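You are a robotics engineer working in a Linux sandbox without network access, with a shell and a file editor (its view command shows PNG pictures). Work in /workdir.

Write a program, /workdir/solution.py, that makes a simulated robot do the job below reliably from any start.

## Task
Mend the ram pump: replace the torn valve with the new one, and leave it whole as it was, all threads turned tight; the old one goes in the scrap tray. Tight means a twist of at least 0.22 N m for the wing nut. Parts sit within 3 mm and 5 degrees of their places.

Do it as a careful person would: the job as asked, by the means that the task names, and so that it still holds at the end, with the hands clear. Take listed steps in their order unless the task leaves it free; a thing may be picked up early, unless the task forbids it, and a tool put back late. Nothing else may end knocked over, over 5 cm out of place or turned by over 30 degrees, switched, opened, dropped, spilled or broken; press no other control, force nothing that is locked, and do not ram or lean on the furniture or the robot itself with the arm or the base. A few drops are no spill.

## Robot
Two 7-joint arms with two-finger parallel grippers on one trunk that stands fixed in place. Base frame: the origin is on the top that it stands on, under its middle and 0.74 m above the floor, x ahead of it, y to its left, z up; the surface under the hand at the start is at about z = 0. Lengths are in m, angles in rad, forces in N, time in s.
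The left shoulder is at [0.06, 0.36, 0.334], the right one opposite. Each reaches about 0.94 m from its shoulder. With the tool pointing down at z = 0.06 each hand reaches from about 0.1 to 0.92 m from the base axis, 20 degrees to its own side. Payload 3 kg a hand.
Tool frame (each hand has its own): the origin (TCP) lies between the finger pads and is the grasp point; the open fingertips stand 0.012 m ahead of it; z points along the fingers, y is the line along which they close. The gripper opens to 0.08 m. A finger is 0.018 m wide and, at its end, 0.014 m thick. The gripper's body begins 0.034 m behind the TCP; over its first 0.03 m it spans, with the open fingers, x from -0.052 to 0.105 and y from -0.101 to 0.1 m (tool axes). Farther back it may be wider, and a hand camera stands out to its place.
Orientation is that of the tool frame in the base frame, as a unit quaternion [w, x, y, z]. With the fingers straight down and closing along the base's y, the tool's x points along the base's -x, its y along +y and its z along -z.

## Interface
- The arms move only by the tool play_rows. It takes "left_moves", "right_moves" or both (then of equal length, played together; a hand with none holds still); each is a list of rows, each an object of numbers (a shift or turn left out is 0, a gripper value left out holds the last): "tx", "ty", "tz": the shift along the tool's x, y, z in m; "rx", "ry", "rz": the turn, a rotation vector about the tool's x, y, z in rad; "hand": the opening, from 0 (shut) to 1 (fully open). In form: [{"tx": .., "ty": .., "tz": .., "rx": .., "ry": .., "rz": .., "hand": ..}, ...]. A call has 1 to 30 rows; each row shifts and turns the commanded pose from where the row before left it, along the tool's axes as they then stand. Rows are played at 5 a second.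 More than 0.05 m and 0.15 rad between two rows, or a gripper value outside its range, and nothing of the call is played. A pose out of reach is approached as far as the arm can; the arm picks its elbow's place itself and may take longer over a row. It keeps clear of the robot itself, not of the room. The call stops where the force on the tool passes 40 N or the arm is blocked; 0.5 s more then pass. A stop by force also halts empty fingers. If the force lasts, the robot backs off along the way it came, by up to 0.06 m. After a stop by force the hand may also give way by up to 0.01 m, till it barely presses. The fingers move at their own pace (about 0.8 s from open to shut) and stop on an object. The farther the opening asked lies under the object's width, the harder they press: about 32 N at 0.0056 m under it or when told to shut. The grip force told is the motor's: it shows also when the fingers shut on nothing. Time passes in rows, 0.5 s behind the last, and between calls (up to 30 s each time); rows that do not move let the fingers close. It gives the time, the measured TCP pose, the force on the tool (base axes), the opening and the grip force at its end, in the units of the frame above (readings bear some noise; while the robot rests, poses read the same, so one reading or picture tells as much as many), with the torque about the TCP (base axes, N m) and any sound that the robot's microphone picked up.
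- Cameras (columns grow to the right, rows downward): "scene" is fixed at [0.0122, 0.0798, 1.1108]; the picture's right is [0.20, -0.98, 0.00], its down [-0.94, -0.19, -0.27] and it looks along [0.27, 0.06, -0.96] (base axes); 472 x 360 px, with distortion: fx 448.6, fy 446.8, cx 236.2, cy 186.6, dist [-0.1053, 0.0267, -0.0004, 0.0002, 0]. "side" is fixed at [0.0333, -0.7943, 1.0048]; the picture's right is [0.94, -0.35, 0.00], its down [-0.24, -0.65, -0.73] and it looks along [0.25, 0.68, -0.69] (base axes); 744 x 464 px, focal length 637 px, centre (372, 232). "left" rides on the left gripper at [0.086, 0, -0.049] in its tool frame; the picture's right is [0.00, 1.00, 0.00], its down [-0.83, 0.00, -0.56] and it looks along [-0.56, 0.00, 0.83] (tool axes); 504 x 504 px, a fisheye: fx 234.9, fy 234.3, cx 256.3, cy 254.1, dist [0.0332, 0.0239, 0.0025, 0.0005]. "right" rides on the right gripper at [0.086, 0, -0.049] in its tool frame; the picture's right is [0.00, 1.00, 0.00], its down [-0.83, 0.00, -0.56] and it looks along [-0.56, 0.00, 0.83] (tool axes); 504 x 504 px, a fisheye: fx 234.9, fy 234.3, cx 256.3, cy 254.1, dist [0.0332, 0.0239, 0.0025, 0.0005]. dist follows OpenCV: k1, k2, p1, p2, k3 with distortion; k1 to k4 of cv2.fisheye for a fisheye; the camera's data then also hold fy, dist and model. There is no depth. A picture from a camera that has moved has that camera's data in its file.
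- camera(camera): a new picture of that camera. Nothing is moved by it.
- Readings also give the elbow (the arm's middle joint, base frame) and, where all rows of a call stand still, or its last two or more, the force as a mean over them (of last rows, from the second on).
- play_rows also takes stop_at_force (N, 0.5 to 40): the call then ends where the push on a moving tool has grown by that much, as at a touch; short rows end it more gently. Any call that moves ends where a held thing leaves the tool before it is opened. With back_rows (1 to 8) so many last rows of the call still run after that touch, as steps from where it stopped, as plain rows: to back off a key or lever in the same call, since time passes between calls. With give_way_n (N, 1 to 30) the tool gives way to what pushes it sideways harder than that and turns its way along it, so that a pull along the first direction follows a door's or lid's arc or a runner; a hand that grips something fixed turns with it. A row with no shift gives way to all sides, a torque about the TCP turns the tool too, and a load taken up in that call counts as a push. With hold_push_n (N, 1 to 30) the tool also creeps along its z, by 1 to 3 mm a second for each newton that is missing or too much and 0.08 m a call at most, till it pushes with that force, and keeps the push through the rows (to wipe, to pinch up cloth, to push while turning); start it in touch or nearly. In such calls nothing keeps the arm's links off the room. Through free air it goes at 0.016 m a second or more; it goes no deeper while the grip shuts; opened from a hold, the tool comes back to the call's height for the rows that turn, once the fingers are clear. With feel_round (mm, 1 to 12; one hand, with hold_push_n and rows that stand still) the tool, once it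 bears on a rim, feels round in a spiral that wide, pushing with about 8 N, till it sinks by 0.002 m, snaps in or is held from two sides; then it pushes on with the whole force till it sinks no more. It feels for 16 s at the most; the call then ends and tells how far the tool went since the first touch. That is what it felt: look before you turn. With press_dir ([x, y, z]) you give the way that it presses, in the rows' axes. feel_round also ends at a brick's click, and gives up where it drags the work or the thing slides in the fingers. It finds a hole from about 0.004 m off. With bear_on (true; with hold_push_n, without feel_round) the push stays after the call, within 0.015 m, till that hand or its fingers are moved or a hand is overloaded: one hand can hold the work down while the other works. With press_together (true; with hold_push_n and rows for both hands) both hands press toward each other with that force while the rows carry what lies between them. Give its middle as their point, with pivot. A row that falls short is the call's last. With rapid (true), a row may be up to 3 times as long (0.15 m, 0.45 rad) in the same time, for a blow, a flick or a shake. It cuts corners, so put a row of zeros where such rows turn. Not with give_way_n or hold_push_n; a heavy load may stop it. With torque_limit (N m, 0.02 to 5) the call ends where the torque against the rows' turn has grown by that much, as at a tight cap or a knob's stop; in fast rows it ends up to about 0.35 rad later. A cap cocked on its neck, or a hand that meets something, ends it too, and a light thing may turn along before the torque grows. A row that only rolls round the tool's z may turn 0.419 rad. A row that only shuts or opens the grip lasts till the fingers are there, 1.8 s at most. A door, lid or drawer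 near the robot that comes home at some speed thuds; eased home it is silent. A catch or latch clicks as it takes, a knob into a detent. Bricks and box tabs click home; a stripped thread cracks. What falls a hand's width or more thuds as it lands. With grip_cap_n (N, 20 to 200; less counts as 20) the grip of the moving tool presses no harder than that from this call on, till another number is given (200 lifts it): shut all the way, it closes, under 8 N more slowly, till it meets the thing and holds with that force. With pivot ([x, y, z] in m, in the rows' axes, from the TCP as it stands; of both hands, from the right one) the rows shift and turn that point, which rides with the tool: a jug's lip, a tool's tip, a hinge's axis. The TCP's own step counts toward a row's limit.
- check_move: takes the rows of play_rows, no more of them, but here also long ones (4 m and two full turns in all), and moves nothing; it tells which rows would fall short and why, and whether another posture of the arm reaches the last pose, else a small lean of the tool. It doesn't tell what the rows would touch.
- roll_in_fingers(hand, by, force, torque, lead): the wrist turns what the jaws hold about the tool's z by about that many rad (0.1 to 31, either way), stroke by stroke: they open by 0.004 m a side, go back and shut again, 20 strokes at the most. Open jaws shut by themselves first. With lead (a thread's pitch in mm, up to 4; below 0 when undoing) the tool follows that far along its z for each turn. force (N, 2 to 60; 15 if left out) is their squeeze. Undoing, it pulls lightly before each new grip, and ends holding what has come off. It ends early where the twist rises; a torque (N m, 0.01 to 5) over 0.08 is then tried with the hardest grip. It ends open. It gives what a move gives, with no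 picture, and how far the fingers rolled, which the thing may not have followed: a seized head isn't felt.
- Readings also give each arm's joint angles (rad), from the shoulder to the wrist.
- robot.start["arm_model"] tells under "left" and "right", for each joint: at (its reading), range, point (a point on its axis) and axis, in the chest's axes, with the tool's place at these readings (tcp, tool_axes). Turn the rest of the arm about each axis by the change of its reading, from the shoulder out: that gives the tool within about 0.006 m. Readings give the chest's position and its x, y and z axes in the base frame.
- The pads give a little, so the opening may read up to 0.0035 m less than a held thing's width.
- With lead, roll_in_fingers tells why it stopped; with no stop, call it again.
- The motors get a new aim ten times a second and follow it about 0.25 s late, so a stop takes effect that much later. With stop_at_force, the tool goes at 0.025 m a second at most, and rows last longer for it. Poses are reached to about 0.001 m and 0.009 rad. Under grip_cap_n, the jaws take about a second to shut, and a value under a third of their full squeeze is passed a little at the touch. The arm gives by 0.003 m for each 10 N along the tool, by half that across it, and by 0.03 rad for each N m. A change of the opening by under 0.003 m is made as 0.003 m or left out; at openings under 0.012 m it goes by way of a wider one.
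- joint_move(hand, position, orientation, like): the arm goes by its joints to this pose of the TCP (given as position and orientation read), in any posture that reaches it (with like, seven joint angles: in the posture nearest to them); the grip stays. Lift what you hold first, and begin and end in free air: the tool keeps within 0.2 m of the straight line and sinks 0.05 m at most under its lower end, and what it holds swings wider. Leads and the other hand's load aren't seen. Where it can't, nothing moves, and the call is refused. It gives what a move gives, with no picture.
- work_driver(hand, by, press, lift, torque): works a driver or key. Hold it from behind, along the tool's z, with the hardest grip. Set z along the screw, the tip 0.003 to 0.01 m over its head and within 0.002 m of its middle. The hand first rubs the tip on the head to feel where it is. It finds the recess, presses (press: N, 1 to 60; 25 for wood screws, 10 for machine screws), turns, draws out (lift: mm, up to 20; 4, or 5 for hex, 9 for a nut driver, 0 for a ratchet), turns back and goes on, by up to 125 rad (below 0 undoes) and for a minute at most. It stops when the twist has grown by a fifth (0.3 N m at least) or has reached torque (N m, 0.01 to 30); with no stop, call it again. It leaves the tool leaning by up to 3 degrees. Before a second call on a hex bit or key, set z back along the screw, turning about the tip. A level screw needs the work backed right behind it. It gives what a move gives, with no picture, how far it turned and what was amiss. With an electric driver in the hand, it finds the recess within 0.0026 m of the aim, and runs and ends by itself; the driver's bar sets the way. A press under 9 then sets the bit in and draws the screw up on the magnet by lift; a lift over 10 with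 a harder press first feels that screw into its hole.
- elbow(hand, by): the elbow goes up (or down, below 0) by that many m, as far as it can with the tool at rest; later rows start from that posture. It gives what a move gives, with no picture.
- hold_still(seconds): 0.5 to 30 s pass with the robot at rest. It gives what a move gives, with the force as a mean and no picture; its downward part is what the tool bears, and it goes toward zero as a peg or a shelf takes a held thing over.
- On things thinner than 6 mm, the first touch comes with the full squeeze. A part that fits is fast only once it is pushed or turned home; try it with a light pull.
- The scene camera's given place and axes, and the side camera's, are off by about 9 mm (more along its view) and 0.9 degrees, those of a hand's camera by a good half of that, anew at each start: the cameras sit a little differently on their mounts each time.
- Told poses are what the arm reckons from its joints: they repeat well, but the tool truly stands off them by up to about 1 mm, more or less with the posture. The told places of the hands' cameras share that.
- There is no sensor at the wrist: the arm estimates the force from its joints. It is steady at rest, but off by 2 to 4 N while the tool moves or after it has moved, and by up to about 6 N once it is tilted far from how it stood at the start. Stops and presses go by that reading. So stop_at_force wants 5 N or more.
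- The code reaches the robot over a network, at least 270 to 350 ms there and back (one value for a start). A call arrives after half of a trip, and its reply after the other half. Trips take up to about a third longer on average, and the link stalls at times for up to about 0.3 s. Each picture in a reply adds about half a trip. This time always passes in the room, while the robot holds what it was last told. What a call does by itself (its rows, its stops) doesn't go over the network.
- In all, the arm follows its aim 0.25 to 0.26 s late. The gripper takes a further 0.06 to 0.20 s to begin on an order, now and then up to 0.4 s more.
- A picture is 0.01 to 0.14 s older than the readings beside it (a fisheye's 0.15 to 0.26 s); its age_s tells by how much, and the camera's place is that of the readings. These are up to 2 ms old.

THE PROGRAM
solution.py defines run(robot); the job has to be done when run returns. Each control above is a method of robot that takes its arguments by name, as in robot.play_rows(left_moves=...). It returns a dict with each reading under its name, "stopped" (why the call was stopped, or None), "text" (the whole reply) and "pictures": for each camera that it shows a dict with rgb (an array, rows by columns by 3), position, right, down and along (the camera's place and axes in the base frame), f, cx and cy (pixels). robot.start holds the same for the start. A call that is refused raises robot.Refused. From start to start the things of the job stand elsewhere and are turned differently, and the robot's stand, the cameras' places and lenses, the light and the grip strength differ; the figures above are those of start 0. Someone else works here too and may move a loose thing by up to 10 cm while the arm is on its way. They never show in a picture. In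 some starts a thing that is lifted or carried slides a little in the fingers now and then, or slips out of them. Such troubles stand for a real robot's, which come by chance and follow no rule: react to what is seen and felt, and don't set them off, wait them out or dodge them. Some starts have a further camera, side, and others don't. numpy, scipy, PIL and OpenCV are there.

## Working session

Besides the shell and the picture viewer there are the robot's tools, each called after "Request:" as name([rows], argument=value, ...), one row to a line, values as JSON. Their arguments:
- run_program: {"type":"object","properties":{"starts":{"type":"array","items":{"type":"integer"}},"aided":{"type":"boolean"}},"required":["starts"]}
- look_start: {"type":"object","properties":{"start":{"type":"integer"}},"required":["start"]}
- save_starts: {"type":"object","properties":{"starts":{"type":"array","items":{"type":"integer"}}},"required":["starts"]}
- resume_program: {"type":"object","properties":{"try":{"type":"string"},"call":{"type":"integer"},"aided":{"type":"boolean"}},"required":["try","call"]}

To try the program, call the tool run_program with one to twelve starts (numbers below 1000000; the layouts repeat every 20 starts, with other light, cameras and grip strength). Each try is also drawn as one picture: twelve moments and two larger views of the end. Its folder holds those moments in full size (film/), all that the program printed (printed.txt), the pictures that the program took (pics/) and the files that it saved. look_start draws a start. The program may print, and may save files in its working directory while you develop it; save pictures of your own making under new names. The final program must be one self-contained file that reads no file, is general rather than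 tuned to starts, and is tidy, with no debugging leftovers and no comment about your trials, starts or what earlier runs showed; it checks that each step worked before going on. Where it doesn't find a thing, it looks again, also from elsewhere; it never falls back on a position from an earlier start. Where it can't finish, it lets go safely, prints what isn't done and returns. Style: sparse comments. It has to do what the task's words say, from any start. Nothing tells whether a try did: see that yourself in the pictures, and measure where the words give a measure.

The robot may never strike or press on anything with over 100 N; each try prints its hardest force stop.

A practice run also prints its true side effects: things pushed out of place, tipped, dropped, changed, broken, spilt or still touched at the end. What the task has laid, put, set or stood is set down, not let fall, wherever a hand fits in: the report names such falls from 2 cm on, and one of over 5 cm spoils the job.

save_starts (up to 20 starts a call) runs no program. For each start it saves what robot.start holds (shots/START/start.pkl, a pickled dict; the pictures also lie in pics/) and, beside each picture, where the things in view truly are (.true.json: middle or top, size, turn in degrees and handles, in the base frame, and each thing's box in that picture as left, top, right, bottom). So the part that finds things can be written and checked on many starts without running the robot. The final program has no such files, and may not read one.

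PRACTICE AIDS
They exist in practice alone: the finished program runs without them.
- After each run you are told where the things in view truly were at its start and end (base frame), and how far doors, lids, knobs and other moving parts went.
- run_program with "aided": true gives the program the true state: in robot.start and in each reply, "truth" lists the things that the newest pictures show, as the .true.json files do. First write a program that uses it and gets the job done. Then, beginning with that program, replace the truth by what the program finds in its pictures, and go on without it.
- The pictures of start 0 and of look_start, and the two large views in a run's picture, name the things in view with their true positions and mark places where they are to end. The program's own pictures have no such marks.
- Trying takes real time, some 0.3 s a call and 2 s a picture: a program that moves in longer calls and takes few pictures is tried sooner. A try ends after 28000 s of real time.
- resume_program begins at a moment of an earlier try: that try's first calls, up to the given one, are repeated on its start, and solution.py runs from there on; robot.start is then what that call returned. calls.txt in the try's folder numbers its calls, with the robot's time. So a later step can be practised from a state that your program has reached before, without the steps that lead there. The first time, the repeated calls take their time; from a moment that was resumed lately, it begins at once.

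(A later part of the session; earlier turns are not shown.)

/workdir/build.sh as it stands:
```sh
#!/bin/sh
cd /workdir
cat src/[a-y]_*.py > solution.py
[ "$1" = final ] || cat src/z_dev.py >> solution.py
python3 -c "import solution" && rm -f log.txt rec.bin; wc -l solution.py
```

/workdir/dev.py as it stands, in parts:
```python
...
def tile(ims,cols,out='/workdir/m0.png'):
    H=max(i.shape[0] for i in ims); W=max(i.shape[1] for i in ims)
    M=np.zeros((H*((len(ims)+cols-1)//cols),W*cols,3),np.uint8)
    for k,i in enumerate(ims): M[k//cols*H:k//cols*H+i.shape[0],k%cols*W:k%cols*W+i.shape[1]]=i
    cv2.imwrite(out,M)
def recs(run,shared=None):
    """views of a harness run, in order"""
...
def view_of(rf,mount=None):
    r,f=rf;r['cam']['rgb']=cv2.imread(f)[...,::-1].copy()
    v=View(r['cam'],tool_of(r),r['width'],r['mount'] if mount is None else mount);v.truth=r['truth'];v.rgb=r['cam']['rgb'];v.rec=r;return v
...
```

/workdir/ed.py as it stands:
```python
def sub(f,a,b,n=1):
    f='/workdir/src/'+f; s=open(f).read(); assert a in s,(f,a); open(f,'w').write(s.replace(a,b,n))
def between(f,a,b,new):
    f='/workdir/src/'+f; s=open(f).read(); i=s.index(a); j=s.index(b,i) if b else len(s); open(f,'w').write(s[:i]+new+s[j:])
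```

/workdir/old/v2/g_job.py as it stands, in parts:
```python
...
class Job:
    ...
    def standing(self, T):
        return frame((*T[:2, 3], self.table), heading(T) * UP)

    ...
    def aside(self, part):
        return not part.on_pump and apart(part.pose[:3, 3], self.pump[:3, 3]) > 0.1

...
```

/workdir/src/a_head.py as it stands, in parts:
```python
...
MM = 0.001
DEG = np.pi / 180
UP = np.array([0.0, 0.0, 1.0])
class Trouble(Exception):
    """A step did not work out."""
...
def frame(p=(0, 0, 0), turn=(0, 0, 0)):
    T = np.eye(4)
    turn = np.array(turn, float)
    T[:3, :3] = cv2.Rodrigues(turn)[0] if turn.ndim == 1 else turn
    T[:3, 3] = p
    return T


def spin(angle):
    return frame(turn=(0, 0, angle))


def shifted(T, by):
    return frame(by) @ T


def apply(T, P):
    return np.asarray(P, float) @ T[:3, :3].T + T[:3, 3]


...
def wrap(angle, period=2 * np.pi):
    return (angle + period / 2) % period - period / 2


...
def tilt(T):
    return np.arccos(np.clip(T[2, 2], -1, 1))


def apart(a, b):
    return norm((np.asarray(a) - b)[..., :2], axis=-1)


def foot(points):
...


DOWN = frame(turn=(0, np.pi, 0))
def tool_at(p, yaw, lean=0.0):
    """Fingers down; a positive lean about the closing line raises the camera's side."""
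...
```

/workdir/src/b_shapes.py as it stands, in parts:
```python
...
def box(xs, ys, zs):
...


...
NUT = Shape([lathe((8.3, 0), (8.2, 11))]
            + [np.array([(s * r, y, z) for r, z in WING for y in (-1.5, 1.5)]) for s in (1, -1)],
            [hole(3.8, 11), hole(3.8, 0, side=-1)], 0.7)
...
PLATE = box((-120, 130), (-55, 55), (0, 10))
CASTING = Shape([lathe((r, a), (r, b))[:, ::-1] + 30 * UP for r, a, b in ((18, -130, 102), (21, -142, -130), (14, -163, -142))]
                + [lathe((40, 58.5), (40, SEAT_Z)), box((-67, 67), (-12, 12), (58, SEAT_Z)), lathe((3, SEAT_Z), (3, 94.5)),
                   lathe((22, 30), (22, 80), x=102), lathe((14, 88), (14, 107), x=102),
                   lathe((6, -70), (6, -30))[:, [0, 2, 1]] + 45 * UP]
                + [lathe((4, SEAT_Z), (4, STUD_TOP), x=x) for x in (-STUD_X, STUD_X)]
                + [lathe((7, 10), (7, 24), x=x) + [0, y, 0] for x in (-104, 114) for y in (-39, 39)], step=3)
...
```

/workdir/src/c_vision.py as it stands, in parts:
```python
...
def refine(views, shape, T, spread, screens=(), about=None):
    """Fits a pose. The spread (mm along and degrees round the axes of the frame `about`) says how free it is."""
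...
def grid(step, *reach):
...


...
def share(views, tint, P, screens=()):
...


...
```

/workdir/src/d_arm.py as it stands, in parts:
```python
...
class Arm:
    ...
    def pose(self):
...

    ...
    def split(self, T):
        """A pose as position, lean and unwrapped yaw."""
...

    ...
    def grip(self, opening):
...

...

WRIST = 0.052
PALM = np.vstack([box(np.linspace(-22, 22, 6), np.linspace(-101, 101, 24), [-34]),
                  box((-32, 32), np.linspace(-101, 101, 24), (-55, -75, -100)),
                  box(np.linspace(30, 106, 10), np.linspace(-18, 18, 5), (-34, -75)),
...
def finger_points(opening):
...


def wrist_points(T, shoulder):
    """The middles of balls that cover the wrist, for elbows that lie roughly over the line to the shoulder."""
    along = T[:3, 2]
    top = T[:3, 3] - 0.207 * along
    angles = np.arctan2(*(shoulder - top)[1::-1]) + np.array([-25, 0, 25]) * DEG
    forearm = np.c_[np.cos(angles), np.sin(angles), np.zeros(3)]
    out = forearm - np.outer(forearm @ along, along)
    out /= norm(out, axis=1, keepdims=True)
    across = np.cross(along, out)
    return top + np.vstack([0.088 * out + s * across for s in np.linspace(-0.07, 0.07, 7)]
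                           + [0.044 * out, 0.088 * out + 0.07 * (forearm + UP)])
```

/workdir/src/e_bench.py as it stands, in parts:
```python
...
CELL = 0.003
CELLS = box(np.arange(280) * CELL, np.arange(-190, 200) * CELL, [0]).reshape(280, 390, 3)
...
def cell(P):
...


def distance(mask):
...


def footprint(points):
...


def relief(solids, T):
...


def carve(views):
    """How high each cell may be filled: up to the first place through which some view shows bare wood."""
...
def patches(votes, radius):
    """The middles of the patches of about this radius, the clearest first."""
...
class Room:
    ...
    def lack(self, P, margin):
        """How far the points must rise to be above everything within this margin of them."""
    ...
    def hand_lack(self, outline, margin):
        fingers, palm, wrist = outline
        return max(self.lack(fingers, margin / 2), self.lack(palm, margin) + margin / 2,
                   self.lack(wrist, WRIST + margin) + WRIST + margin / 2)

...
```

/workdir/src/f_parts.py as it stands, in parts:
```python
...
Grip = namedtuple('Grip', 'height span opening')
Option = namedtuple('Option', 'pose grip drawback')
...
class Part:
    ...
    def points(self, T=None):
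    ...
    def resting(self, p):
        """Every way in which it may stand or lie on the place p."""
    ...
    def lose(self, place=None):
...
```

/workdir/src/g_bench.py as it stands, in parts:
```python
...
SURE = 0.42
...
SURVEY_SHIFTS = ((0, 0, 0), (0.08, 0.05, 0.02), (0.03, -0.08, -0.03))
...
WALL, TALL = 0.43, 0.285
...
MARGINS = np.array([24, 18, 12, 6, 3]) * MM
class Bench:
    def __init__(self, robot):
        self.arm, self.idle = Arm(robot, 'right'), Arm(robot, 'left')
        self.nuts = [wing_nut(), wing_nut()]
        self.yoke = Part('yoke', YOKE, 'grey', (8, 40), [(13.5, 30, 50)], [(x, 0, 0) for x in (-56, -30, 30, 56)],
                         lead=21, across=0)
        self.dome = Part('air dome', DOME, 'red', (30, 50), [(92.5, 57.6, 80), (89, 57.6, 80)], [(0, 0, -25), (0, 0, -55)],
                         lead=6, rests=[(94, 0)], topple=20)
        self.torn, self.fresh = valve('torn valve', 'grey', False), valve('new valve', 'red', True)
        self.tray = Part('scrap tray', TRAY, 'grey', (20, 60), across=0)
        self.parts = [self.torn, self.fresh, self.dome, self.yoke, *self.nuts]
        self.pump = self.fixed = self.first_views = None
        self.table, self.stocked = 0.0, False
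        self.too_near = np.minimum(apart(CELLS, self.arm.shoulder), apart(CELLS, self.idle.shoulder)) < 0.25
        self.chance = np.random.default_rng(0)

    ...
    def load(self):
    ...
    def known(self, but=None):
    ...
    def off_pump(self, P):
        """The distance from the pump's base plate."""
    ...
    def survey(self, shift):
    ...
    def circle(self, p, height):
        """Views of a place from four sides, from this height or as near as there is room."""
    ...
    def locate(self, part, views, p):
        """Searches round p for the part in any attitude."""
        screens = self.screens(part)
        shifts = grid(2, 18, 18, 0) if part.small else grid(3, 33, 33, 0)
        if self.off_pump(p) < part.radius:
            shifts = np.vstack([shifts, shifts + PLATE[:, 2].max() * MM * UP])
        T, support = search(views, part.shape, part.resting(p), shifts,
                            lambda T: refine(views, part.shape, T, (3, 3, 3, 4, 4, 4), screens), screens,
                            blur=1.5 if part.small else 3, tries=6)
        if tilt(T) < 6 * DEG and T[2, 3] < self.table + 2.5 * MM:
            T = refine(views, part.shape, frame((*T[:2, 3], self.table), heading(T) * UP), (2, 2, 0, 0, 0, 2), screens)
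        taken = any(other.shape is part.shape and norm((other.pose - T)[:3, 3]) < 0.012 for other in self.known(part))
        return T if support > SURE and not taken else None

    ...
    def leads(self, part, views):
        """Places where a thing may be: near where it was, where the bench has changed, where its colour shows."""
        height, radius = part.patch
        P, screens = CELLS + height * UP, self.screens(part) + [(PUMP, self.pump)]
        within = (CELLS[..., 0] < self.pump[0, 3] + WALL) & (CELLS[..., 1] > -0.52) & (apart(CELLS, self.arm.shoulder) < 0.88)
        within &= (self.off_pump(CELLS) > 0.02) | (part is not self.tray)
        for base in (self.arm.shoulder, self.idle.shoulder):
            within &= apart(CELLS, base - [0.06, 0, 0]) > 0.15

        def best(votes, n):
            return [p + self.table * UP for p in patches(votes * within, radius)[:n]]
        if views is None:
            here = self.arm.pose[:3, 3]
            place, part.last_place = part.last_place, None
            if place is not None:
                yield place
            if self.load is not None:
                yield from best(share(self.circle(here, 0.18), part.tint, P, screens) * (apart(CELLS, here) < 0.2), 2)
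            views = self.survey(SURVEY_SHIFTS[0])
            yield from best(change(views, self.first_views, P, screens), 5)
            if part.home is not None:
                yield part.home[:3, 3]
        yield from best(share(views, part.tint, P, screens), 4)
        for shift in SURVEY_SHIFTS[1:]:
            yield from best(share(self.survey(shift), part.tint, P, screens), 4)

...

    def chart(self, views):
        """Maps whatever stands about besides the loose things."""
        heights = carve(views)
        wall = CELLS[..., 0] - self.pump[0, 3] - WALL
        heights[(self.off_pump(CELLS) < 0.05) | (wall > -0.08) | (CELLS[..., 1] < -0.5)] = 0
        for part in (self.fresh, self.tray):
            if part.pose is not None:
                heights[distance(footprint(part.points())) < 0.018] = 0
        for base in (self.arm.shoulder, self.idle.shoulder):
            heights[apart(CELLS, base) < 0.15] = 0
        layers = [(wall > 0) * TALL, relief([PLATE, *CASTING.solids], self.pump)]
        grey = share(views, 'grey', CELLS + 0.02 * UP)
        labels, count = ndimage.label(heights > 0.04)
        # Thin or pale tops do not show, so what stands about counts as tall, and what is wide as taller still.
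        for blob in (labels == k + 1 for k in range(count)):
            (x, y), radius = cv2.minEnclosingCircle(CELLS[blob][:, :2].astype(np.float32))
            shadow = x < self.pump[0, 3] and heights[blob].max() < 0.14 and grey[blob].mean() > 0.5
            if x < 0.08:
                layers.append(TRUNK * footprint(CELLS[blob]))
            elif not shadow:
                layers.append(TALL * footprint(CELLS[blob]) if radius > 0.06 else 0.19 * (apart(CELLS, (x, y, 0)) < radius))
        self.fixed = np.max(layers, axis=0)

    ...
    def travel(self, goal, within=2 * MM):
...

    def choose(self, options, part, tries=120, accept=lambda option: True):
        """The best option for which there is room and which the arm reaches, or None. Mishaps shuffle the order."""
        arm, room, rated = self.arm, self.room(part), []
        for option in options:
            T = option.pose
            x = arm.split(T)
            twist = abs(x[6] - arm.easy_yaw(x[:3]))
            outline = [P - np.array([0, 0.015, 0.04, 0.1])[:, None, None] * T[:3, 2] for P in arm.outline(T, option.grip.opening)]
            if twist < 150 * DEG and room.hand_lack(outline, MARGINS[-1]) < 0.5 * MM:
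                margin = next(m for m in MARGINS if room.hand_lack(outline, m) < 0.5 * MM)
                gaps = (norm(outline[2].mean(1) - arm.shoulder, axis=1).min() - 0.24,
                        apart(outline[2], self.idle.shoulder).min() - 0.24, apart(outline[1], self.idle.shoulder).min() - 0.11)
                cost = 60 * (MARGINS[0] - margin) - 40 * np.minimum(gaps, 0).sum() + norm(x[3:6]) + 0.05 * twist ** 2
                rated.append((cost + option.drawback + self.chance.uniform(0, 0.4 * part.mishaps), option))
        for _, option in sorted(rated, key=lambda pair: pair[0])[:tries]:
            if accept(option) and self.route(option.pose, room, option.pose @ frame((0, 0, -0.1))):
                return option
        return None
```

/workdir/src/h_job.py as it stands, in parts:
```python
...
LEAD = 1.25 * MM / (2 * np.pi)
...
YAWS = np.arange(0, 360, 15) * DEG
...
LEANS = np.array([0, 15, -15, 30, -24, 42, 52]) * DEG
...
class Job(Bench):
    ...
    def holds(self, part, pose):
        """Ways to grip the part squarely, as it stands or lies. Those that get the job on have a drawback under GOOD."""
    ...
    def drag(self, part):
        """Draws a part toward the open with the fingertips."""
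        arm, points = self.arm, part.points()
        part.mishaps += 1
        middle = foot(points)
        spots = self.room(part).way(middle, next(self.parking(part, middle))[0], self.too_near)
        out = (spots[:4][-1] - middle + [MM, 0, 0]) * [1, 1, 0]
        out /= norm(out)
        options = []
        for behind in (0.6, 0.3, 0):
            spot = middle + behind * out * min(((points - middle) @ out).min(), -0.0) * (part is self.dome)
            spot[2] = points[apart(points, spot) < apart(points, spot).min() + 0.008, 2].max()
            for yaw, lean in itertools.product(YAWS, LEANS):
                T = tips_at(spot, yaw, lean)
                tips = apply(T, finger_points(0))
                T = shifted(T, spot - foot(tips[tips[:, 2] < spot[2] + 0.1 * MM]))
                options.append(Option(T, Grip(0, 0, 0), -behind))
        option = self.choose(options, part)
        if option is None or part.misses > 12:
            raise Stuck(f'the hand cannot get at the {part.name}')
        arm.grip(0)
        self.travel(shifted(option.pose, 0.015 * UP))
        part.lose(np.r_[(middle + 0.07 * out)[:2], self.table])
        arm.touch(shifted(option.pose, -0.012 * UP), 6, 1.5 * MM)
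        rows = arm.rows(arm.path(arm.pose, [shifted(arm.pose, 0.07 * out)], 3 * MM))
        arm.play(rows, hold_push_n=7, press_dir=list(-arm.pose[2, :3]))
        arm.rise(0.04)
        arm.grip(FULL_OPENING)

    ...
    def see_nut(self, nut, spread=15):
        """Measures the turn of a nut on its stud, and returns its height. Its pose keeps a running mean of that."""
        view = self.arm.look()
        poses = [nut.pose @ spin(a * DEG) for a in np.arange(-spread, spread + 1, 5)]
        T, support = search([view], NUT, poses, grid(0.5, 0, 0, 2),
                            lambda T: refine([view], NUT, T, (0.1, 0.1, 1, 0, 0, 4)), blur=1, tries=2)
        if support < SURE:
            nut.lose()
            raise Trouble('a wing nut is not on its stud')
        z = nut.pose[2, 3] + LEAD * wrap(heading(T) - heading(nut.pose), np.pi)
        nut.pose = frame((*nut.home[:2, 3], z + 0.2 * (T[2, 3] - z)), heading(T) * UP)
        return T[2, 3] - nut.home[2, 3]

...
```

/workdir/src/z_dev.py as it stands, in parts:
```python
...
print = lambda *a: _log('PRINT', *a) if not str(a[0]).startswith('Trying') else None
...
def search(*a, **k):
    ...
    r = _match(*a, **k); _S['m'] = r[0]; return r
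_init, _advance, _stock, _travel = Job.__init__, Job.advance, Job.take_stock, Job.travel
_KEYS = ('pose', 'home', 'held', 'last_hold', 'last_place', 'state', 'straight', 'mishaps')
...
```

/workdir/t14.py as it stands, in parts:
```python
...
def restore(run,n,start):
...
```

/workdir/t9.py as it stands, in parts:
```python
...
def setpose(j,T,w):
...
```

View /workdir/m0.png

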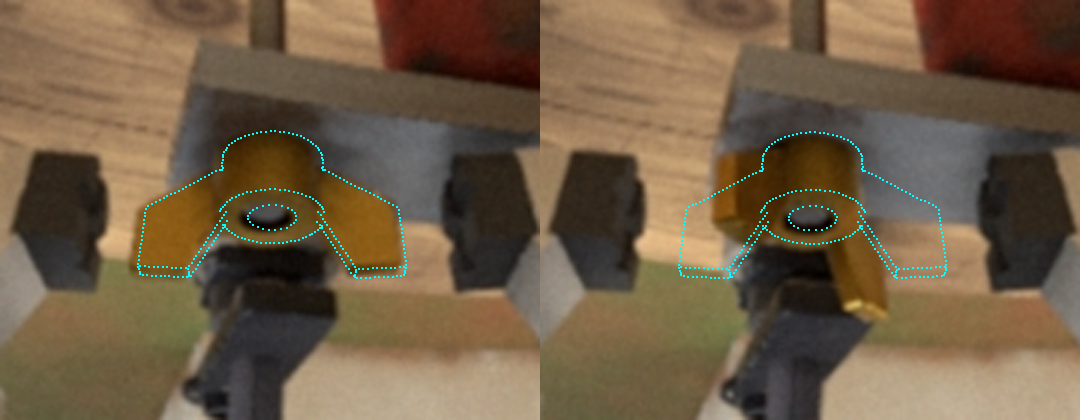

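```bash
cd /workdir && cat > e1.py <<'EOF'
from ed import *
sub('e_bench.py',"""        return max(self.lack(fingers, margin / 2), self.lack(palm, margin) + margin / 2,
                   self.lack(wrist, WRIST + margin) + WRIST + margin / 2)""",
"""        return max(self.lack(fingers, margin / 2), self.lack(palm, margin) + margin / 2,
                   *(self.lack(wrist, radius * (WRIST + margin)) + depth * (WRIST + margin) for radius, depth in BALL))""")
sub('d_arm.py',"WRIST = 0.052\n","WRIST = 0.052\nBALL = ((1, 0.35), (0.94, 0.56), (0.83, 0.8), (0.6, 1))  # radii and depths of discs that cover a ball\n")
sub('g_bench.py',"self.too_near = np.minimum(apart(CELLS, self.arm.shoulder), apart(CELLS, self.idle.shoulder)) < 0.25",
"self.too_near = (apart(CELLS, self.arm.shoulder) < 0.3) | (apart(CELLS, self.idle.shoulder) < 0.25)")
between('g_bench.py',"        T, support = search(views, part.shape, part.resting(p), shifts,","        if tilt(T) < 6 * DEG",
"""
        def best(poses, shifts):
            return search(views, part.shape, poses, shifts, lambda T: refine(views, part.shape, T, (3, 3, 3, 4, 4, 4), screens),
                          screens, blur=1.5 if part.small else 3, tries=6)
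        T, support = best(part.resting(p), shifts)
        if part is self.yoke:
            # Its long sides match as well when it lies farther along them.
            T, support = max((T, support), best([T], grid(1.5, 60, 0, 0) @ T[:3, :3].T), key=lambda pair: pair[1])
""")
sub('g_bench.py',"return [p + self.table * UP for p in patches(votes * within, radius)[:n]]",
"""tall = False if self.fixed is None else self.fixed == TALL
            return [p + self.table * UP for p in patches(votes * (within & ~tall), radius)[:n]]""".replace("tall = False if self.fixed is None else self.fixed == TALL\n            ","").replace("~tall","(self.fixed < TALL)"))
sub('g_bench.py',"""            views = self.survey(SURVEY_SHIFTS[0])
""","""            views = self.survey(SURVEY_SHIFTS[0])
            # A falling part may have pushed a tall thing aside.
            self.fixed[ndimage.binary_propagation(self.fixed == TALL, mask=self.standing(views) > 0.2)] = TALL
""")
between('g_bench.py',"    def chart(self, views):","        grey = share(",
'''    def standing(self, views):
        """The heights of whatever stands about besides the things of the job."""
        heights = carve(views)
        heights[(self.off_pump(CELLS) < 0.05) | (CELLS[..., 0] > self.pump[0, 3] + WALL - 0.08) | (CELLS[..., 1] < -0.5)] = 0
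        for part in (*self.known(), self.tray):
            if part.pose is not None:
                heights[distance(footprint(part.points())) < 0.018] = 0
        for base in (self.arm.shoulder, self.idle.shoulder):
            heights[apart(CELLS, base) < 0.15] = 0
        return heights

    def chart(self, views):
        heights = self.standing(views)
        layers = [(CELLS[..., 0] > self.pump[0, 3] + WALL) * TALL, relief([PLATE, *CASTING.solids], self.pump)]
''')
between('h_job.py',"        options = []\n        for behind in","        option = self.choose(options, part)\n        if option is None or part.misses > 12",
"""        if part is self.dome:
            spots = middle + np.outer((0.6, 0.3, 0), out) * min(((points - middle) @ out).min(), 0)
        else:
            spots = middle + part.slides @ part.pose[:3, :3].T
        options = []
        for spot in spots:
            spot[2] = points[apart(points, spot) < apart(points, spot).min() + 0.008, 2].max()
            ahead = (spot - middle) @ out
            for yaw, lean, roll in itertools.product(YAWS, LEANS, (0, -20 * DEG, 20 * DEG)):
                T = tool_at(spot, yaw, lean) @ frame(turn=(roll, 0, 0))
                tips = apply(T, finger_points(0))
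                T = shifted(T, spot - foot(tips[tips[:, 2] < tips[:, 2].min() + 0.1 * MM]))
                options.append(Option(T, Grip(0, 0, 0), abs(roll) + (15 * ahead if part is self.dome else 5 * abs(ahead - 0.02))))
""")
between('h_job.py',"        poses = [nut.pose @ spin(a * DEG) for a in np.arange(-spread, spread + 1, 5)]","        z = nut.pose[2, 3] + LEAD",
"""        for reach in (spread, 90):
            T, support = search([view], NUT, [nut.pose @ spin(a * DEG) for a in range(-reach, reach + 1, 5)], grid(0.5, 0, 0, 2),
                                lambda T: refine([view], NUT, T, (0.1, 0.1, 1, 0, 0, 4)), blur=1, tries=2)
            if support > SURE:
                break
        else:
            nut.lose()
            raise Trouble('a wing nut is not on its stud')
""")
EOF
python e1.py; cat > t44.py <<'EOF'
from t42 import *
j=restore('040_start151',451,11); part=j.fresh; R=recs('040_start151'); v=view_of([r for r in R if r[0]['n']<=451][-1]); setpose(j,v.tool,v.width)
def show(j,opts,part,n=6):
    seen=[]; t0=time.time(); j.choose(opts,part,n,lambda o:seen.append(o)); print(len(opts),'%.1fs'%(time.time()-t0))
    for o in seen: print(j.arm.split(o.pose)*np.r_[1e3,1e3,1e3,[1/DEG]*4],round(float(o.drawback),2))
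show(j,list(j.holds(part,part.pose)),part)
j=restore('040_start154',553,14); part=j.yoke; R=recs('040_start154'); v=view_of([r for r in R if r[0]['n']<=553][-1]); setpose(j,v.tool,v.width)
show(j,list(j.holds(part,part.pose)),part)
ch=j.choose
def choose(opts,part):
    j.choose=ch; show(j,opts,part,10); raise SystemExit
j.choose=choose; j.drag(part)
EOF
python t44.py
```

```text
168 0.2s
[473. 162.  22.   0.  24.  -0. 180.] 2.0
[473. 162.  22.   0.  30.  -0.   0.] 2.0
[473. 162.  23.   0.  42.  -0.   0.] 2.0
[473. 162.  22.   0.  52.  -0.   0.] 2.0
54 0.0s
2520 0.8s
```

```bash
cd /workdir && cat > t42.py <<'EOF'
from t16 import *
def why(j,part,opts):
    room=j.room(part); arm=j.arm; out=[]
    for o in opts:
        T=o.pose; x=arm.split(T)
        outline=[P-np.array([0,0.015,0.04,0.1])[:,None,None]*T[:3,2] for P in arm.outline(T,o.grip.opening)]
        m=3*MM; res=[]
        for P,discs in zip(outline,([(m/2,0)],[(m,m/2)],[(a*(WRIST+m),b*(WRIST+m)) for a,b in BALL])):
            rr=[]
            for mm,add in discs:
                l=room.lack(P,mm)+add; n=2*round(mm/CELL)+1; d=room.tops[n][cell(P)]-P[...,2]; k=np.unravel_index(d.argmax(),d.shape)
                rr.append((round(l*1e3),int(k[0]),tuple((P[k]*1e3).round().astype(int).tolist())))
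            res.append(max(rr))
        out.append((max(r[0] for r in res),np.round(x*np.r_[1e3,1e3,1e3,[1/DEG]*4]).astype(int).tolist(),round(float(o.drawback),1),[r if r[0]>0 else '' for r in res]))
    return out
def table(j,part,opts,n=12):
    for r in sorted(why(j,part,opts),key=lambda r:r[0])[:n]: print(r)
if __name__=='__main__':
    j=restore('040_start151',451,11); part=j.fresh
    table(j,part,list(j.holds(part,part.pose)),14)
    j=restore('040_start154',553,14); part=j.yoke; R=recs('040_start154'); v=view_of([r for r in R if r[0]['n']<=553][-1]); setpose(j,v.tool,v.width)
    def choose(opts,part): table(j,part,opts,14); raise SystemExit
    j.choose=choose; j.drag(part)
EOF
python t42.py; sed -n 1,116p src/b_shapes.py | grep -n "STUD\|stud\|PLATE\|CASTING\|PUMP" 
```

```text
(-7, [473, 162, 22, 0, 30, 0, 0], 2.0, ['', '', ''])
(-7, [473, 162, 23, 0, 42, 0, 0], 2.0, ['', '', ''])
(-7, [473, 162, 22, 0, 52, 0, 0], 2.0, ['', '', ''])
(-4, [473, 162, 22, 0, 24, 0, 180], 2.0, ['', '', ''])
(11, [473, 162, 22, 0, 15, 0, 0], 2.0, ['', '', (11, 0, (523, 50, 223))])
(11, [473, 162, 22, 0, 15, 0, 180], 2.0, ['', '', (11, 0, (523, 50, 223))])
(18, [473, 162, 22, 13, 50, 0, -15], 2.0, ['', '', (18, 0, (573, -26, 227))])
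(21, [473, 162, 22, -11, 11, 0, 45], 2.0, ['', '', (21, 0, (403, 227, 237))])
(27, [473, 162, 22, -13, 7, 0, 60], 2.0, ['', (14, 0, (399, 201, 58)), (27, 0, (391, 233, 230))])
(29, [473, 162, 22, 4, 14, 0, 165], 2.0, ['', '', (29, 0, (518, 36, 215))])
(29, [473, 162, 22, 4, 14, 0, -15], 2.0, ['', '', (29, 0, (518, 36, 215))])
(31, [473, 162, 20, 0, 0, 0, 45], 0.0, ['', '', (31, 0, (405, 102, 227))])
(31, [473, 162, 20, 0, 0, 0, 60], 0.0, ['', (18, 0, (399, 200, 54)), (31, 0, (405, 102, 227))])
(31, [473, 162, 20, 0, 0, 0, 105], 0.0, ['', (22, 0, (376, 169, 75)), (31, 0, (405, 102, 227))])
(54, [396, 112, 26, 19, -5, 0, 165], 0.4, ['', (4, 0, (333, 79, 104)), (54, 0, (404, -48, 191))])
(60, [384, 105, 28, 9, 23, 0, -72], 0.4, ['', (29, 0, (334, 63, 80)), (60, 0, (498, -28, 185))])
(64, [398, 111, 26, 17, -10, 0, 150], 0.4, ['', (64, 2, (462, 9, 128)), (48, 0, (395, -42, 197))])
(77, [392, 113, 28, 23, 9, 0, 162], 0.4, ['', (75, 2, (412, -32, 116)), (77, 0, (453, -66, 168))])
(86, [391, 138, 26, 19, 5, 0, 195], 0.4, ['', (86, 0, (351, 163, 97)), (63, 0, (451, -28, 182))])
(89, [392, 104, 25, 21, 21, 0, -45], 0.1, ['', (80, 0, (338, 146, 103)), (89, 0, (485, -69, 156))])
(90, [386, 98, 28, 14, 32, 0, -55], 0.4, ['', (72, 0, (352, 164, 112)), (90, 0, (515, -53, 154))])
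(91, [402, 105, 28, 33, -13, 0, -80], 0.4, ['', (91, 0, (312, 61, 18)), (83, 0, (411, -96, 151))])
(93, [394, 113, 28, 25, 2, 0, 147], 0.4, ['', (93, 2, (478, 0, 99)), (75, 0, (440, -69, 170))])
(95, [393, 105, 25, 26, 15, 0, -60], 0.1, ['', (80, 0, (343, 154, 103)), (95, 0, (464, -82, 150))])
(97, [393, 105, 25, 29, 8, 0, -75], 0.1, ['', (80, 2, (422, -2, 111)), (97, 0, (445, -89, 148))])
(97, [402, 107, 28, 35, -4, 0, -65], 0.4, ['', (84, 0, (341, 155, 99)), (97, 0, (424, -100, 137))])
(100, [385, 100, 28, 22, 28, 0, -70], 0.4, ['', (83, 2, (455, 9, 108)), (100, 0, (491, -74, 145))])
(101, [385, 126, 28, 22, 28, 0, -70], 0.4, ['', (39, 0, (333, 62, 70)), (101, 0, (494, -47, 144))])
73:STUD_X, SEAT_Z, YOKE_Z, NUT_Z, STUD_TOP = 55, 70, 182, 192, 202.5
81:             [hole(r, z, x, side) for r, x in ((4.75, -STUD_X), (9.6, 0), (4.75, STUD_X))
86:PUMP = Shape(raised(YOKE, YOKE_Z)[0] + raised(DOME, SEAT_Z)[0]
87:             + [lathe((8.3, NUT_Z), (8.2, NUT_Z + 11), x=x) for x in (-STUD_X, STUD_X)],
89:PLATE = box((-120, 130), (-55, 55), (0, 10))
90:CASTING = Shape([lathe((r, a), (r, b))[:, ::-1] + 30 * UP for r, a, b in ((18, -130, 102), (21, -142, -130), (14, -163, -142))]
94:                + [lathe((4, SEAT_Z), (4, STUD_TOP), x=x) for x in (-STUD_X, STUD_X)]
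```

```bash
cd /workdir && cat > t45.py <<'EOF'
from t42 import *
import re,dev
d=pickle.load(open('shots/11/start.pkl','rb')); m=d['arm_model']['right']
print({k:np.round(np.array(v)*1e3).tolist() for k,v in m.items() if k in('point','tcp')})
def fk(q):
    T=np.eye(4); pts=[]; axes=[]
    for a,p,ax,qq in zip(m['at'],m['point'],m['axis'],q):
        pts.append(apply(T,p)); axes.append(T[:3,:3]@ax)
        T=T@frame(p)@frame(turn=np.array(ax)*(qq-a))@frame(-np.array(p))
    return np.array(pts)+[0,0,.3339],np.array(axes),apply(T,m['tcp'])+[0,0,.3339]
rows=[]
for f in glob.glob('runs/040_start*/log.txt')+glob.glob('runs/03[7-9]_start*/log.txt'):
    for l in open(f):
        g=re.search(r' J \[(.*)\]',l)
        if g:
            q=np.array(g.group(1).split(),float)/100; P,A,t=fk(q)
            if abs(A[6][2])>.98 and t[2]<.3:
                out=P[5]-P[6]; a=wrap(np.arctan2(out[1],out[0])-np.arctan2(*(P[1]-P[6])[1::-1]))
                rows.append((a/DEG,apart(t,P[1]),q[2],norm(out[:2])))
rows=np.array(rows); print(len(rows),rows[:,3].mean())
for lo,hi in ((.25,.4),(.4,.5),(.5,.6),(.6,.7),(.7,.9)):
    s=rows[(rows[:,1]>lo)&(rows[:,1]<hi)]; print(lo,len(s),np.percentile(s[:,0],[2,10,25,50,75,90,98]), np.polyfit(s[:,2],s[:,0],1))
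EOF
python t45.py
```

```text
{'point': [[60.0, -360.0, 0.0], [60.0, -360.0, 0.0], [85.0, -340.0, 314.0], [143.0, -282.0, 306.0], [420.0, -6.0, 267.0], [420.0, -6.0, 267.0], [482.0, 56.0, 160.0]], 'tcp': [482.0, 56.0, 60.0]}
289 0.0890322363844492
0.25 54 [-46. -30. -13.   4.  14.  24.  35.] [-16.   3.]
0.4 71 [-37. -21.  -3.   0.   4.  15.  25.] [ 3. -2.]
0.5 124 [-27. -14.  -2.   2.   8.  15.  25.] [3. 1.]
0.6 34 [-2.  4.  5.  9. 13. 19. 25.] [21.  1.]
0.7 6 [-18. -17. -11.   2.   5.   6.   7.] [-5. -1.]
```

```bash
cd /workdir && cat > t46.py <<'EOF'
from t42 import *
ims=[]
for n in (0,11):
    d=pickle.load(open(f'shots/{n}/start.pkl','rb'))
    for cam in ('scene','side'):
        if cam not in d['pictures']: continue
        p=d['pictures'][cam]; im=cv2.resize(p['rgb'][...,::-1],None,fx=2,fy=2,interpolation=cv2.INTER_CUBIC); A=np.array([p[k] for k in('right','down','along')])
        m=d['arm_model']['right']; c=np.array(m['point'][5])+[0,0,.3339]; ax=np.array(m['axis'][5]); print(c,ax*100)
        def pr(P):
            q=A@(P-np.array(p['position'])); x=q[:2]/q[2]; k=1+(p['dist'][0]*(x@x) if 'dist' in p and p['dist'] is not None else 0)
            return 2*(x*k*p['f']+[p['cx'],p['cy']]), 2*p['f']/q[2]
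        for s in (-.07,0,.07):
            u,sc=pr(c+s*ax); cv2.circle(im,tuple(u.astype(int).tolist()),int(sc*.052),(0,0,255) if s>0 else (255,0,0) if s<0 else (0,255,0),1)
        u=pr(c)[0].astype(int); x,y=np.clip(u-220,0,np.array(im.shape[1::-1])-440); ims.append(im[y:y+440,x:x+440])
tile(ims,4)
EOF
python t46.py
```

```text
[ 0. -0.  1.] [-63.  78.   0.]
[ 0. -0.  1.] [-63.  78.   0.]
[ 0. -0.  1.] [-71.  71.  -0.]
[ 0. -0.  1.] [-71.  71.  -0.]
```

View /workdir/m0.png

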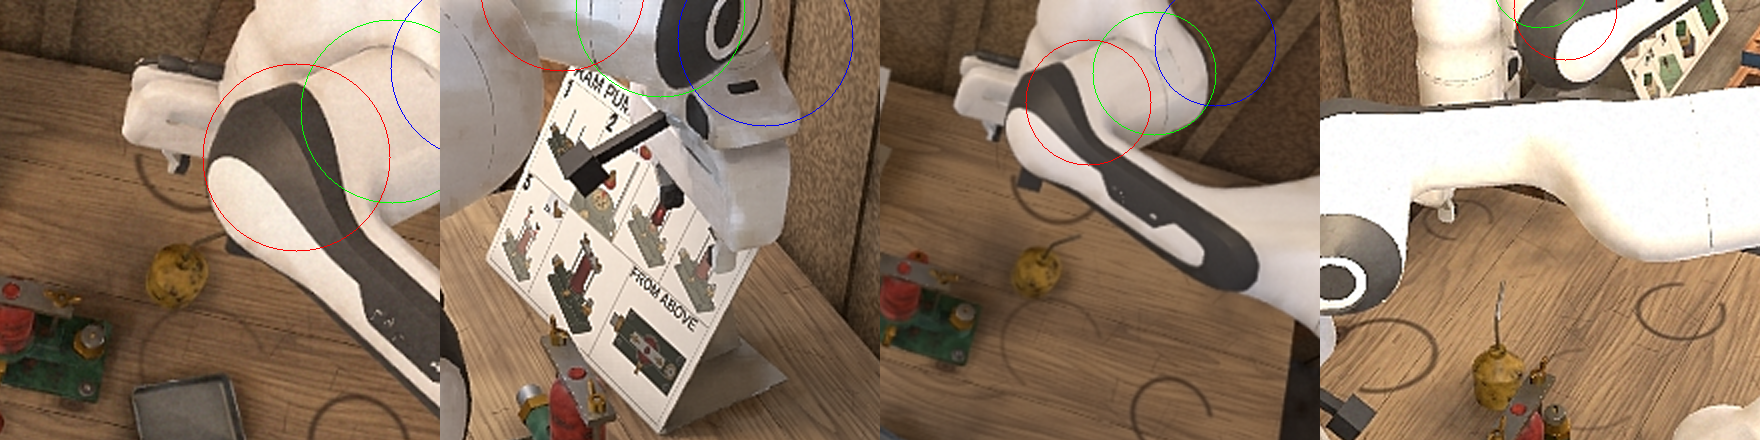

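```bash
cd /workdir && python - <<'EOF'
from ed import *
sub('d_arm.py',"np.linspace(-0.07, 0.07, 7)]\n                           + [0.044 * out, 0.088 * out + 0.07 * (forearm + UP)])","np.linspace(-0.005, 0.073, 4)]\n                           + [0.044 * out, 0.088 * out + 0.07 * (forearm + across + UP)])")
EOF
python t42.py; python t44.py
```

```text
(-7, [473, 162, 22, 0, 30, 0, 0], 2.0, ['', '', ''])
(-7, [473, 162, 23, 0, 42, 0, 0], 2.0, ['', '', ''])
(-7, [473, 162, 22, 0, 52, 0, 0], 2.0, ['', '', ''])
(-7, [473, 162, 22, 0, 15, 0, 180], 2.0, ['', '', ''])
(-7, [473, 162, 22, 0, 24, 0, 180], 2.0, ['', '', ''])
(-7, [473, 162, 22, 13, 50, 0, -15], 2.0, ['', '', ''])
(-5, [473, 162, 23, 11, 41, 0, -15], 2.0, ['', '', ''])
(-1, [473, 162, 22, 0, 15, 0, 0], 2.0, ['', '', ''])
(0, [473, 162, 22, 4, 14, 0, 165], 2.0, ['', '', ''])
(0, [473, 162, 22, 4, 14, 0, -15], 2.0, ['', '', ''])
(9, [473, 162, 22, 6, 23, 0, 165], 2.0, ['', '', (9, 0, (531, 56, 212))])
(17, [473, 162, 22, 8, 29, 0, -15], 2.0, ['', '', (17, 0, (548, 51, 203))])
(18, [473, 162, 22, 8, 13, 0, 150], 2.0, ['', '', (18, 0, (496, 51, 216))])
(18, [473, 162, 22, 8, 13, 0, -30], 2.0, ['', '', (18, 0, (496, 51, 216))])
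(19, [396, 112, 26, 19, -5, 0, 165], 0.4, ['', (4, 0, (333, 79, 104)), (19, 0, (364, -38, 190))])
(33, [384, 105, 28, 9, 23, 0, -72], 0.4, ['', (29, 0, (334, 63, 80)), (33, 0, (442, -10, 212))])
(64, [398, 111, 26, 17, -10, 0, 150], 0.4, ['', (64, 2, (462, 9, 128)), ''])
(64, [385, 126, 28, 22, 28, 0, -70], 0.4, ['', (39, 0, (333, 62, 70)), (64, 0, (444, -28, 181))])
(72, [386, 98, 28, 14, 32, 0, -55], 0.4, ['', (72, 0, (352, 164, 112)), (53, 0, (466, -33, 192))])
(75, [392, 113, 28, 23, 9, 0, 162], 0.4, ['', (75, 2, (412, -32, 116)), (59, 0, (394, -47, 186))])
(80, [393, 105, 25, 29, 8, 0, -75], 0.1, ['', (80, 2, (422, -2, 111)), (66, 0, (387, -69, 168))])
(80, [393, 105, 25, 26, 15, 0, -60], 0.1, ['', (80, 0, (343, 154, 103)), (68, 0, (409, -61, 177))])
(80, [392, 104, 25, 21, 21, 0, -45], 0.1, ['', (80, 0, (338, 146, 103)), (59, 0, (431, -48, 186))])
(83, [385, 100, 28, 22, 28, 0, -70], 0.4, ['', (83, 2, (455, 9, 108)), (63, 0, (442, -54, 182))])
(84, [402, 107, 28, 35, -4, 0, -65], 0.4, ['', (84, 0, (341, 155, 99)), (62, 0, (374, -45, 172))])
(86, [391, 138, 26, 19, 5, 0, 195], 0.4, ['', (86, 0, (351, 163, 97)), (51, 0, (389, -12, 194))])
(91, [402, 105, 28, 33, -13, 0, -80], 0.4, ['', (91, 0, (312, 61, 18)), ''])
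(93, [394, 113, 28, 25, 2, 0, 147], 0.4, ['', (93, 2, (478, 0, 99)), (53, 0, (378, -51, 181))])
168 0.2s
[473. 162.  22.   0.  15.  -0. 180.] 2.0
[473. 162.  22.   0.  15.  -0.   0.] 2.0
[473. 162.  22.   4.  14.  -0. 165.] 2.0
[473. 162.  22.   4.  14.  -0. -15.] 2.0
[473. 162.  22.   0.  24.  -0. 180.] 2.0
[473. 162.  22.   0.  30.  -0.   0.] 2.0
54 0.0s
2520 0.8s
```

```bash
cd /workdir && cat > t47.py <<'EOF'
from t42 import *
import json
out=[]; ims=[]
for d in sorted(glob.glob('runs/040_start*'))+sorted(glob.glob('runs/03[0-4]_start1??'))[:12]:
    run=d[5:]
    try: R=recs(run)
    except Exception as e: continue
    k=[i for i,r in enumerate(R) if 'take_stock' not in r[0]['stack']]
    if not k or k[0]<12: continue
    k=k[0]; V=[view_of(r,R[k][0]['mount']) for r in R[:k]]
    L=[t for v in V for t in v.truth or [] if t['name']=='leaflet']
    if not L:
        f=glob.glob(f'shots/{int(run.split("start")[1])%20}/pics/*.true.json'); L=[t for g in f for t in (lambda x:x if isinstance(x,list) else x.get('things',[]))(json.load(open(g))) if t['name']=='leaflet']
    if not L: print(run,'none'); continue
    t=L[0]; h=carve(V); T=frame(t['centre'],t['yaw']*DEG*UP)
    if not ims: print(t)
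    P=apply(T,box(np.arange(-270,271,3),np.arange(-135,136,3),[0])*MM).reshape(181,91,3)
    im=cm(h[cell(P)]); cv2.putText(im,run[-3:],(2,10),0,.4,(255,255,255)); ims.append(cv2.resize(im,None,fx=1.5,fy=1.5,interpolation=0))
    out.append(h[cell(P)][40:70].min(0)[::4]*1e3)
    print(run,out[-1].astype(int))
tile(ims,12)
EOF
python t47.py
```

```text
{'name': 'leaflet', 'centre': [0.623, 0.213, 0.133], 'size': [0.42, 0.193, 0.265], 'yaw': -88.0, 'tilt': 0, 'foot_top_z': [0.0, 0.265]}
040_start145 [  0   0   0   0  72  96 168 180 204 276 276 276 276 276 276 276 276 276 276 276 276 276 276]
040_start149 [  0   0   0   0  36  60  96 144 180 180 180 192 228 276 276 276 276   0   0   0   0   0   0]
040_start150 [  0   0   0   0  60  84 108 144 168 228 228 228 252 276 276 276 276 276 276 276 276 276 276]
040_start151 [  0   0   0   0 108 132 276 276 276 276 276 276 276 276 276 276 276 276 276 276  36   0   0]
040_start152 [  0   0   0   0  60  84  96 132 156 228 276 276 276 276 276 276 276 276 276 276 276 276 276]
040_start153 [  0   0   0   0   0  24  36 120 276   0   0   0   0   0   0   0   0  60  24   0   0   0   0]
040_start154 [  0   0   0   0  24  60  96 120 132 180 276 276 276 276 276 276 276 276 276  48   0   0   0]
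040_start155 [  0   0   0  60 144 276 276 276 276 276 276 276 276 276 276 276 276 276 276 276 276 276 276]
040_start156 none
040_start157 [  0   0   0   0  96 108 276 276 276 276 276 276 276 276 276 276 276 276 276 276 276 276 276]
040_start158 [  0   0   0   0  96 132 156 180 180 204 276 276 276 276 276 276 276 276 276 276 276 276 276]
040_start159 [  0   0   0   0  72 120 144 168 180 276 276 276 276 276 276 276 276 276 276 276 276 276 276]
```

View /workdir/m0.png

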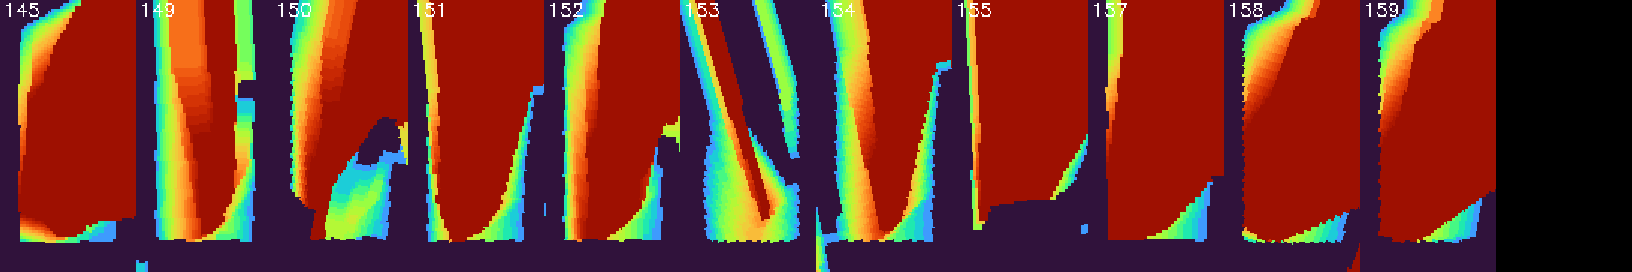

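```bash
cd /workdir && cat > t48.py <<'EOF'
from t42 import *
j=restore('040_start154',553,14); part=j.yoke; R=recs('040_start154'); v=view_of([r for r in R if r[0]['n']<=553][-1]); setpose(j,v.tool,v.width)
def choose(opts,part):
    table(j,part,[o for o in opts if o.pose[1,3]<.12 and tilt(o.pose@DOWN)<21*DEG and abs(o.pose[1,1])>.9],18)
    m=(j.fixed==j.fixed.max())&(CELLS[...,0]<.7); x0=CELLS[m][:,0].min(); print(x0)
    j.fixed=np.where(m,np.minimum(TALL,.05+3*(CELLS[...,0]-x0)),j.fixed)
    table(j,part,opts,8)
    raise SystemExit
j.choose=choose; j.drag(part)
EOF
python t48.py
```

```text
(19, [396, 112, 26, 19, -5, 0, 165], 0.4, ['', (4, 0, (333, 79, 104)), (19, 0, (364, -38, 190))])
(111, [399, 103, 24, 0, -15, 0, 180], 0.1, ['', (111, 1, (327, 112, 92)), (43, 0, (311, 78, 214))])
(128, [394, 103, 22, 0, 0, 0, 15], 0.1, ['', (128, 0, (351, 178, 56)), (28, 0, (294, 101, 229))])
(128, [394, 103, 22, 0, 0, 0, 195], 0.1, ['', (128, 0, (351, 178, 56)), (28, 0, (294, 101, 229))])
(132, [399, 104, 24, 4, -14, 0, 15], 0.1, ['', (132, 0, (351, 169, 51)), (33, 0, (312, 67, 213))])
(132, [399, 104, 24, 4, -14, 0, 195], 0.1, ['', (132, 0, (346, 186, 51)), (33, 0, (312, 67, 213))])
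(148, [394, 112, 26, 20, 0, 0, 0], 0.4, ['', (148, 0, (426, -2, 43)), (43, 0, (375, -40, 191))])
(148, [394, 112, 26, 20, 0, 0, 180], 0.4, ['', (148, 0, (426, -2, 43)), (43, 0, (375, -40, 191))])
(149, [396, 112, 26, 19, -5, 0, -15], 0.4, ['', (149, 0, (321, 111, 55)), (19, 0, (364, -38, 190))])
(154, [391, 112, 26, 19, 5, 0, 15], 0.4, ['', (154, 1, (441, 10, 37)), (51, 0, (387, -38, 194))])
(154, [391, 112, 26, 19, 5, 0, 195], 0.4, ['', (154, 1, (441, 10, 37)), (51, 0, (387, -38, 194))])
(157, [396, 94, 26, -19, -5, 0, 15], 0.4, ['', (157, 0, (349, 184, 26)), (35, 0, (292, 133, 223))])
(157, [396, 94, 26, -19, -5, 0, 195], 0.4, ['', (157, 0, (349, 184, 26)), (35, 0, (292, 133, 223))])
(160, [388, 102, 24, -4, 14, 0, 15], 0.1, ['', (160, 1, (425, 198, 127)), (12, 0, (427, 29, 233))])
(160, [388, 102, 24, -4, 14, 0, 195], 0.1, ['', (160, 1, (423, 206, 127)), (12, 0, (427, 29, 233))])
(166, [399, 103, 24, 0, -15, 0, 0], 0.1, ['', (166, 0, (321, 112, 38)), (43, 0, (311, 78, 214))])
(210, [394, 103, 22, 0, 0, 0, 0], 0.1, ['', (210, 0, (426, 195, 77)), (28, 0, (294, 101, 229))])
(210, [394, 103, 22, 0, 0, 0, 180], 0.1, ['', (210, 0, (426, 204, 77)), (28, 0, (294, 101, 229))])
0.426
(13, [388, 129, 24, 0, 15, 0, 180], 0.0, ['', (13, 1, (437, 230, 83)), (8, 0, (345, 130, 250))])
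(19, [396, 112, 26, 19, -5, 0, 165], 0.4, ['', (4, 0, (333, 79, 104)), (19, 0, (364, -38, 190))])
(25, [389, 94, 28, -20, 14, 0, 183], 0.4, ['', (25, 3, (499, 183, 251)), (23, 0, (330, 193, 234))])
(28, [394, 103, 22, 0, 0, 0, 180], 0.1, ['', '', (28, 0, (294, 101, 229))])
(28, [394, 129, 22, 0, 0, 0, 180], 0.0, ['', (5, 0, (342, 147, 72)), (28, 0, (321, 80, 229))])
(32, [396, 138, 26, 19, -5, 0, 165], 0.4, ['', (32, 0, (340, 52, 49)), (30, 0, (367, -13, 190))])
(33, [384, 105, 28, 9, 23, 0, -72], 0.4, ['', (29, 0, (334, 63, 80)), (33, 0, (442, -10, 212))])
(37, [390, 102, 24, -6, 23, 0, 195], 0.1, ['', (37, 3, (482, 186, 194)), (16, 0, (460, 38, 229))])
```

```bash
cd /workdir && python - <<'EOF'
from ed import *
sub('g_bench.py',"accept=lambda option: True):","accept=lambda option: True, slack=0.5 * MM):")
sub('g_bench.py',"""            if twist < 150 * DEG and room.hand_lack(outline, MARGINS[-1]) < 0.5 * MM:
                margin = next(m for m in MARGINS if room.hand_lack(outline, m) < 0.5 * MM)""",
"""            lack = room.hand_lack(outline, MARGINS[-1])
            if twist < 150 * DEG and lack < slack:
                margin = next((m for m in MARGINS if room.hand_lack(outline, m) < 0.5 * MM), -2 * lack)""")
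sub('h_job.py',"""        option = self.choose(options, part)
        if option is None or part.misses > 12:""","""        # The map errs on the safe side, so in a tight corner the hand may feel its way a little past it.
        option = self.choose(options, part) or self.choose(options, part, slack=0.025)
        if option is None or part.misses > 12:""")
sub('h_job.py',"self.travel(shifted(option.pose, 0.015 * UP))\n        part.lose","self.travel(shifted(option.pose, 0.035 * UP))\n        part.lose")
EOF
echo '{"state":"/workdir/runs/040_start154/state_371.pkl","troubles":20,"last":9}' > cfg.json; ./build.sh
```

```text
1654 solution.py
```

Request:
resume_program(try="040_start154", call=371, aided=true)

```text
start 154: the program ran to its end; ended at 662 s after 97 calls; force stops 0; side effects: none; picture: runs/042_start154/film.png
truly, at the start (base frame, m): new valve middle [0.338, -0.036, 0.011], turned -54.0 degrees; air dome middle [0.32, 0.17, 0.132], turned -90.0 degrees; yoke bar middle [0.32, 0.17, 0.187], turned -90.0 degrees; wing nut middle [0.32, 0.225, 0.202], turned -90.0 degrees; wing nut middle [0.32, 0.115, 0.202], turned -90.0 degrees; ram scrap top [0.422, -0.184, 0.004], turned -63.0 degrees; leaflet middle [0.536, 0.391, 0.133], turned -101.0 degrees
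truly, at the end (base frame, m): new valve middle [0.338, -0.036, 0.011], turned -54.0 degrees; air dome middle [0.319, 0.17, 0.132], turned -90.0 degrees; yoke bar middle [0.394, 0.159, 0.005], turned -90.0 degrees; wing nut middle [0.301, -0.105, 0.011], turned 180.0 degrees; wing nut middle [0.6, -0.21, 0.011], turned 150.0 degrees; ram scrap top [0.422, -0.184, 0.004], turned -63.0 degrees; leaflet middle [0.581, 0.418, 0.133], turned -87.0 degrees; tin oiler middle [0.45, -0.03, 0.088], turned -86.0 degrees
```

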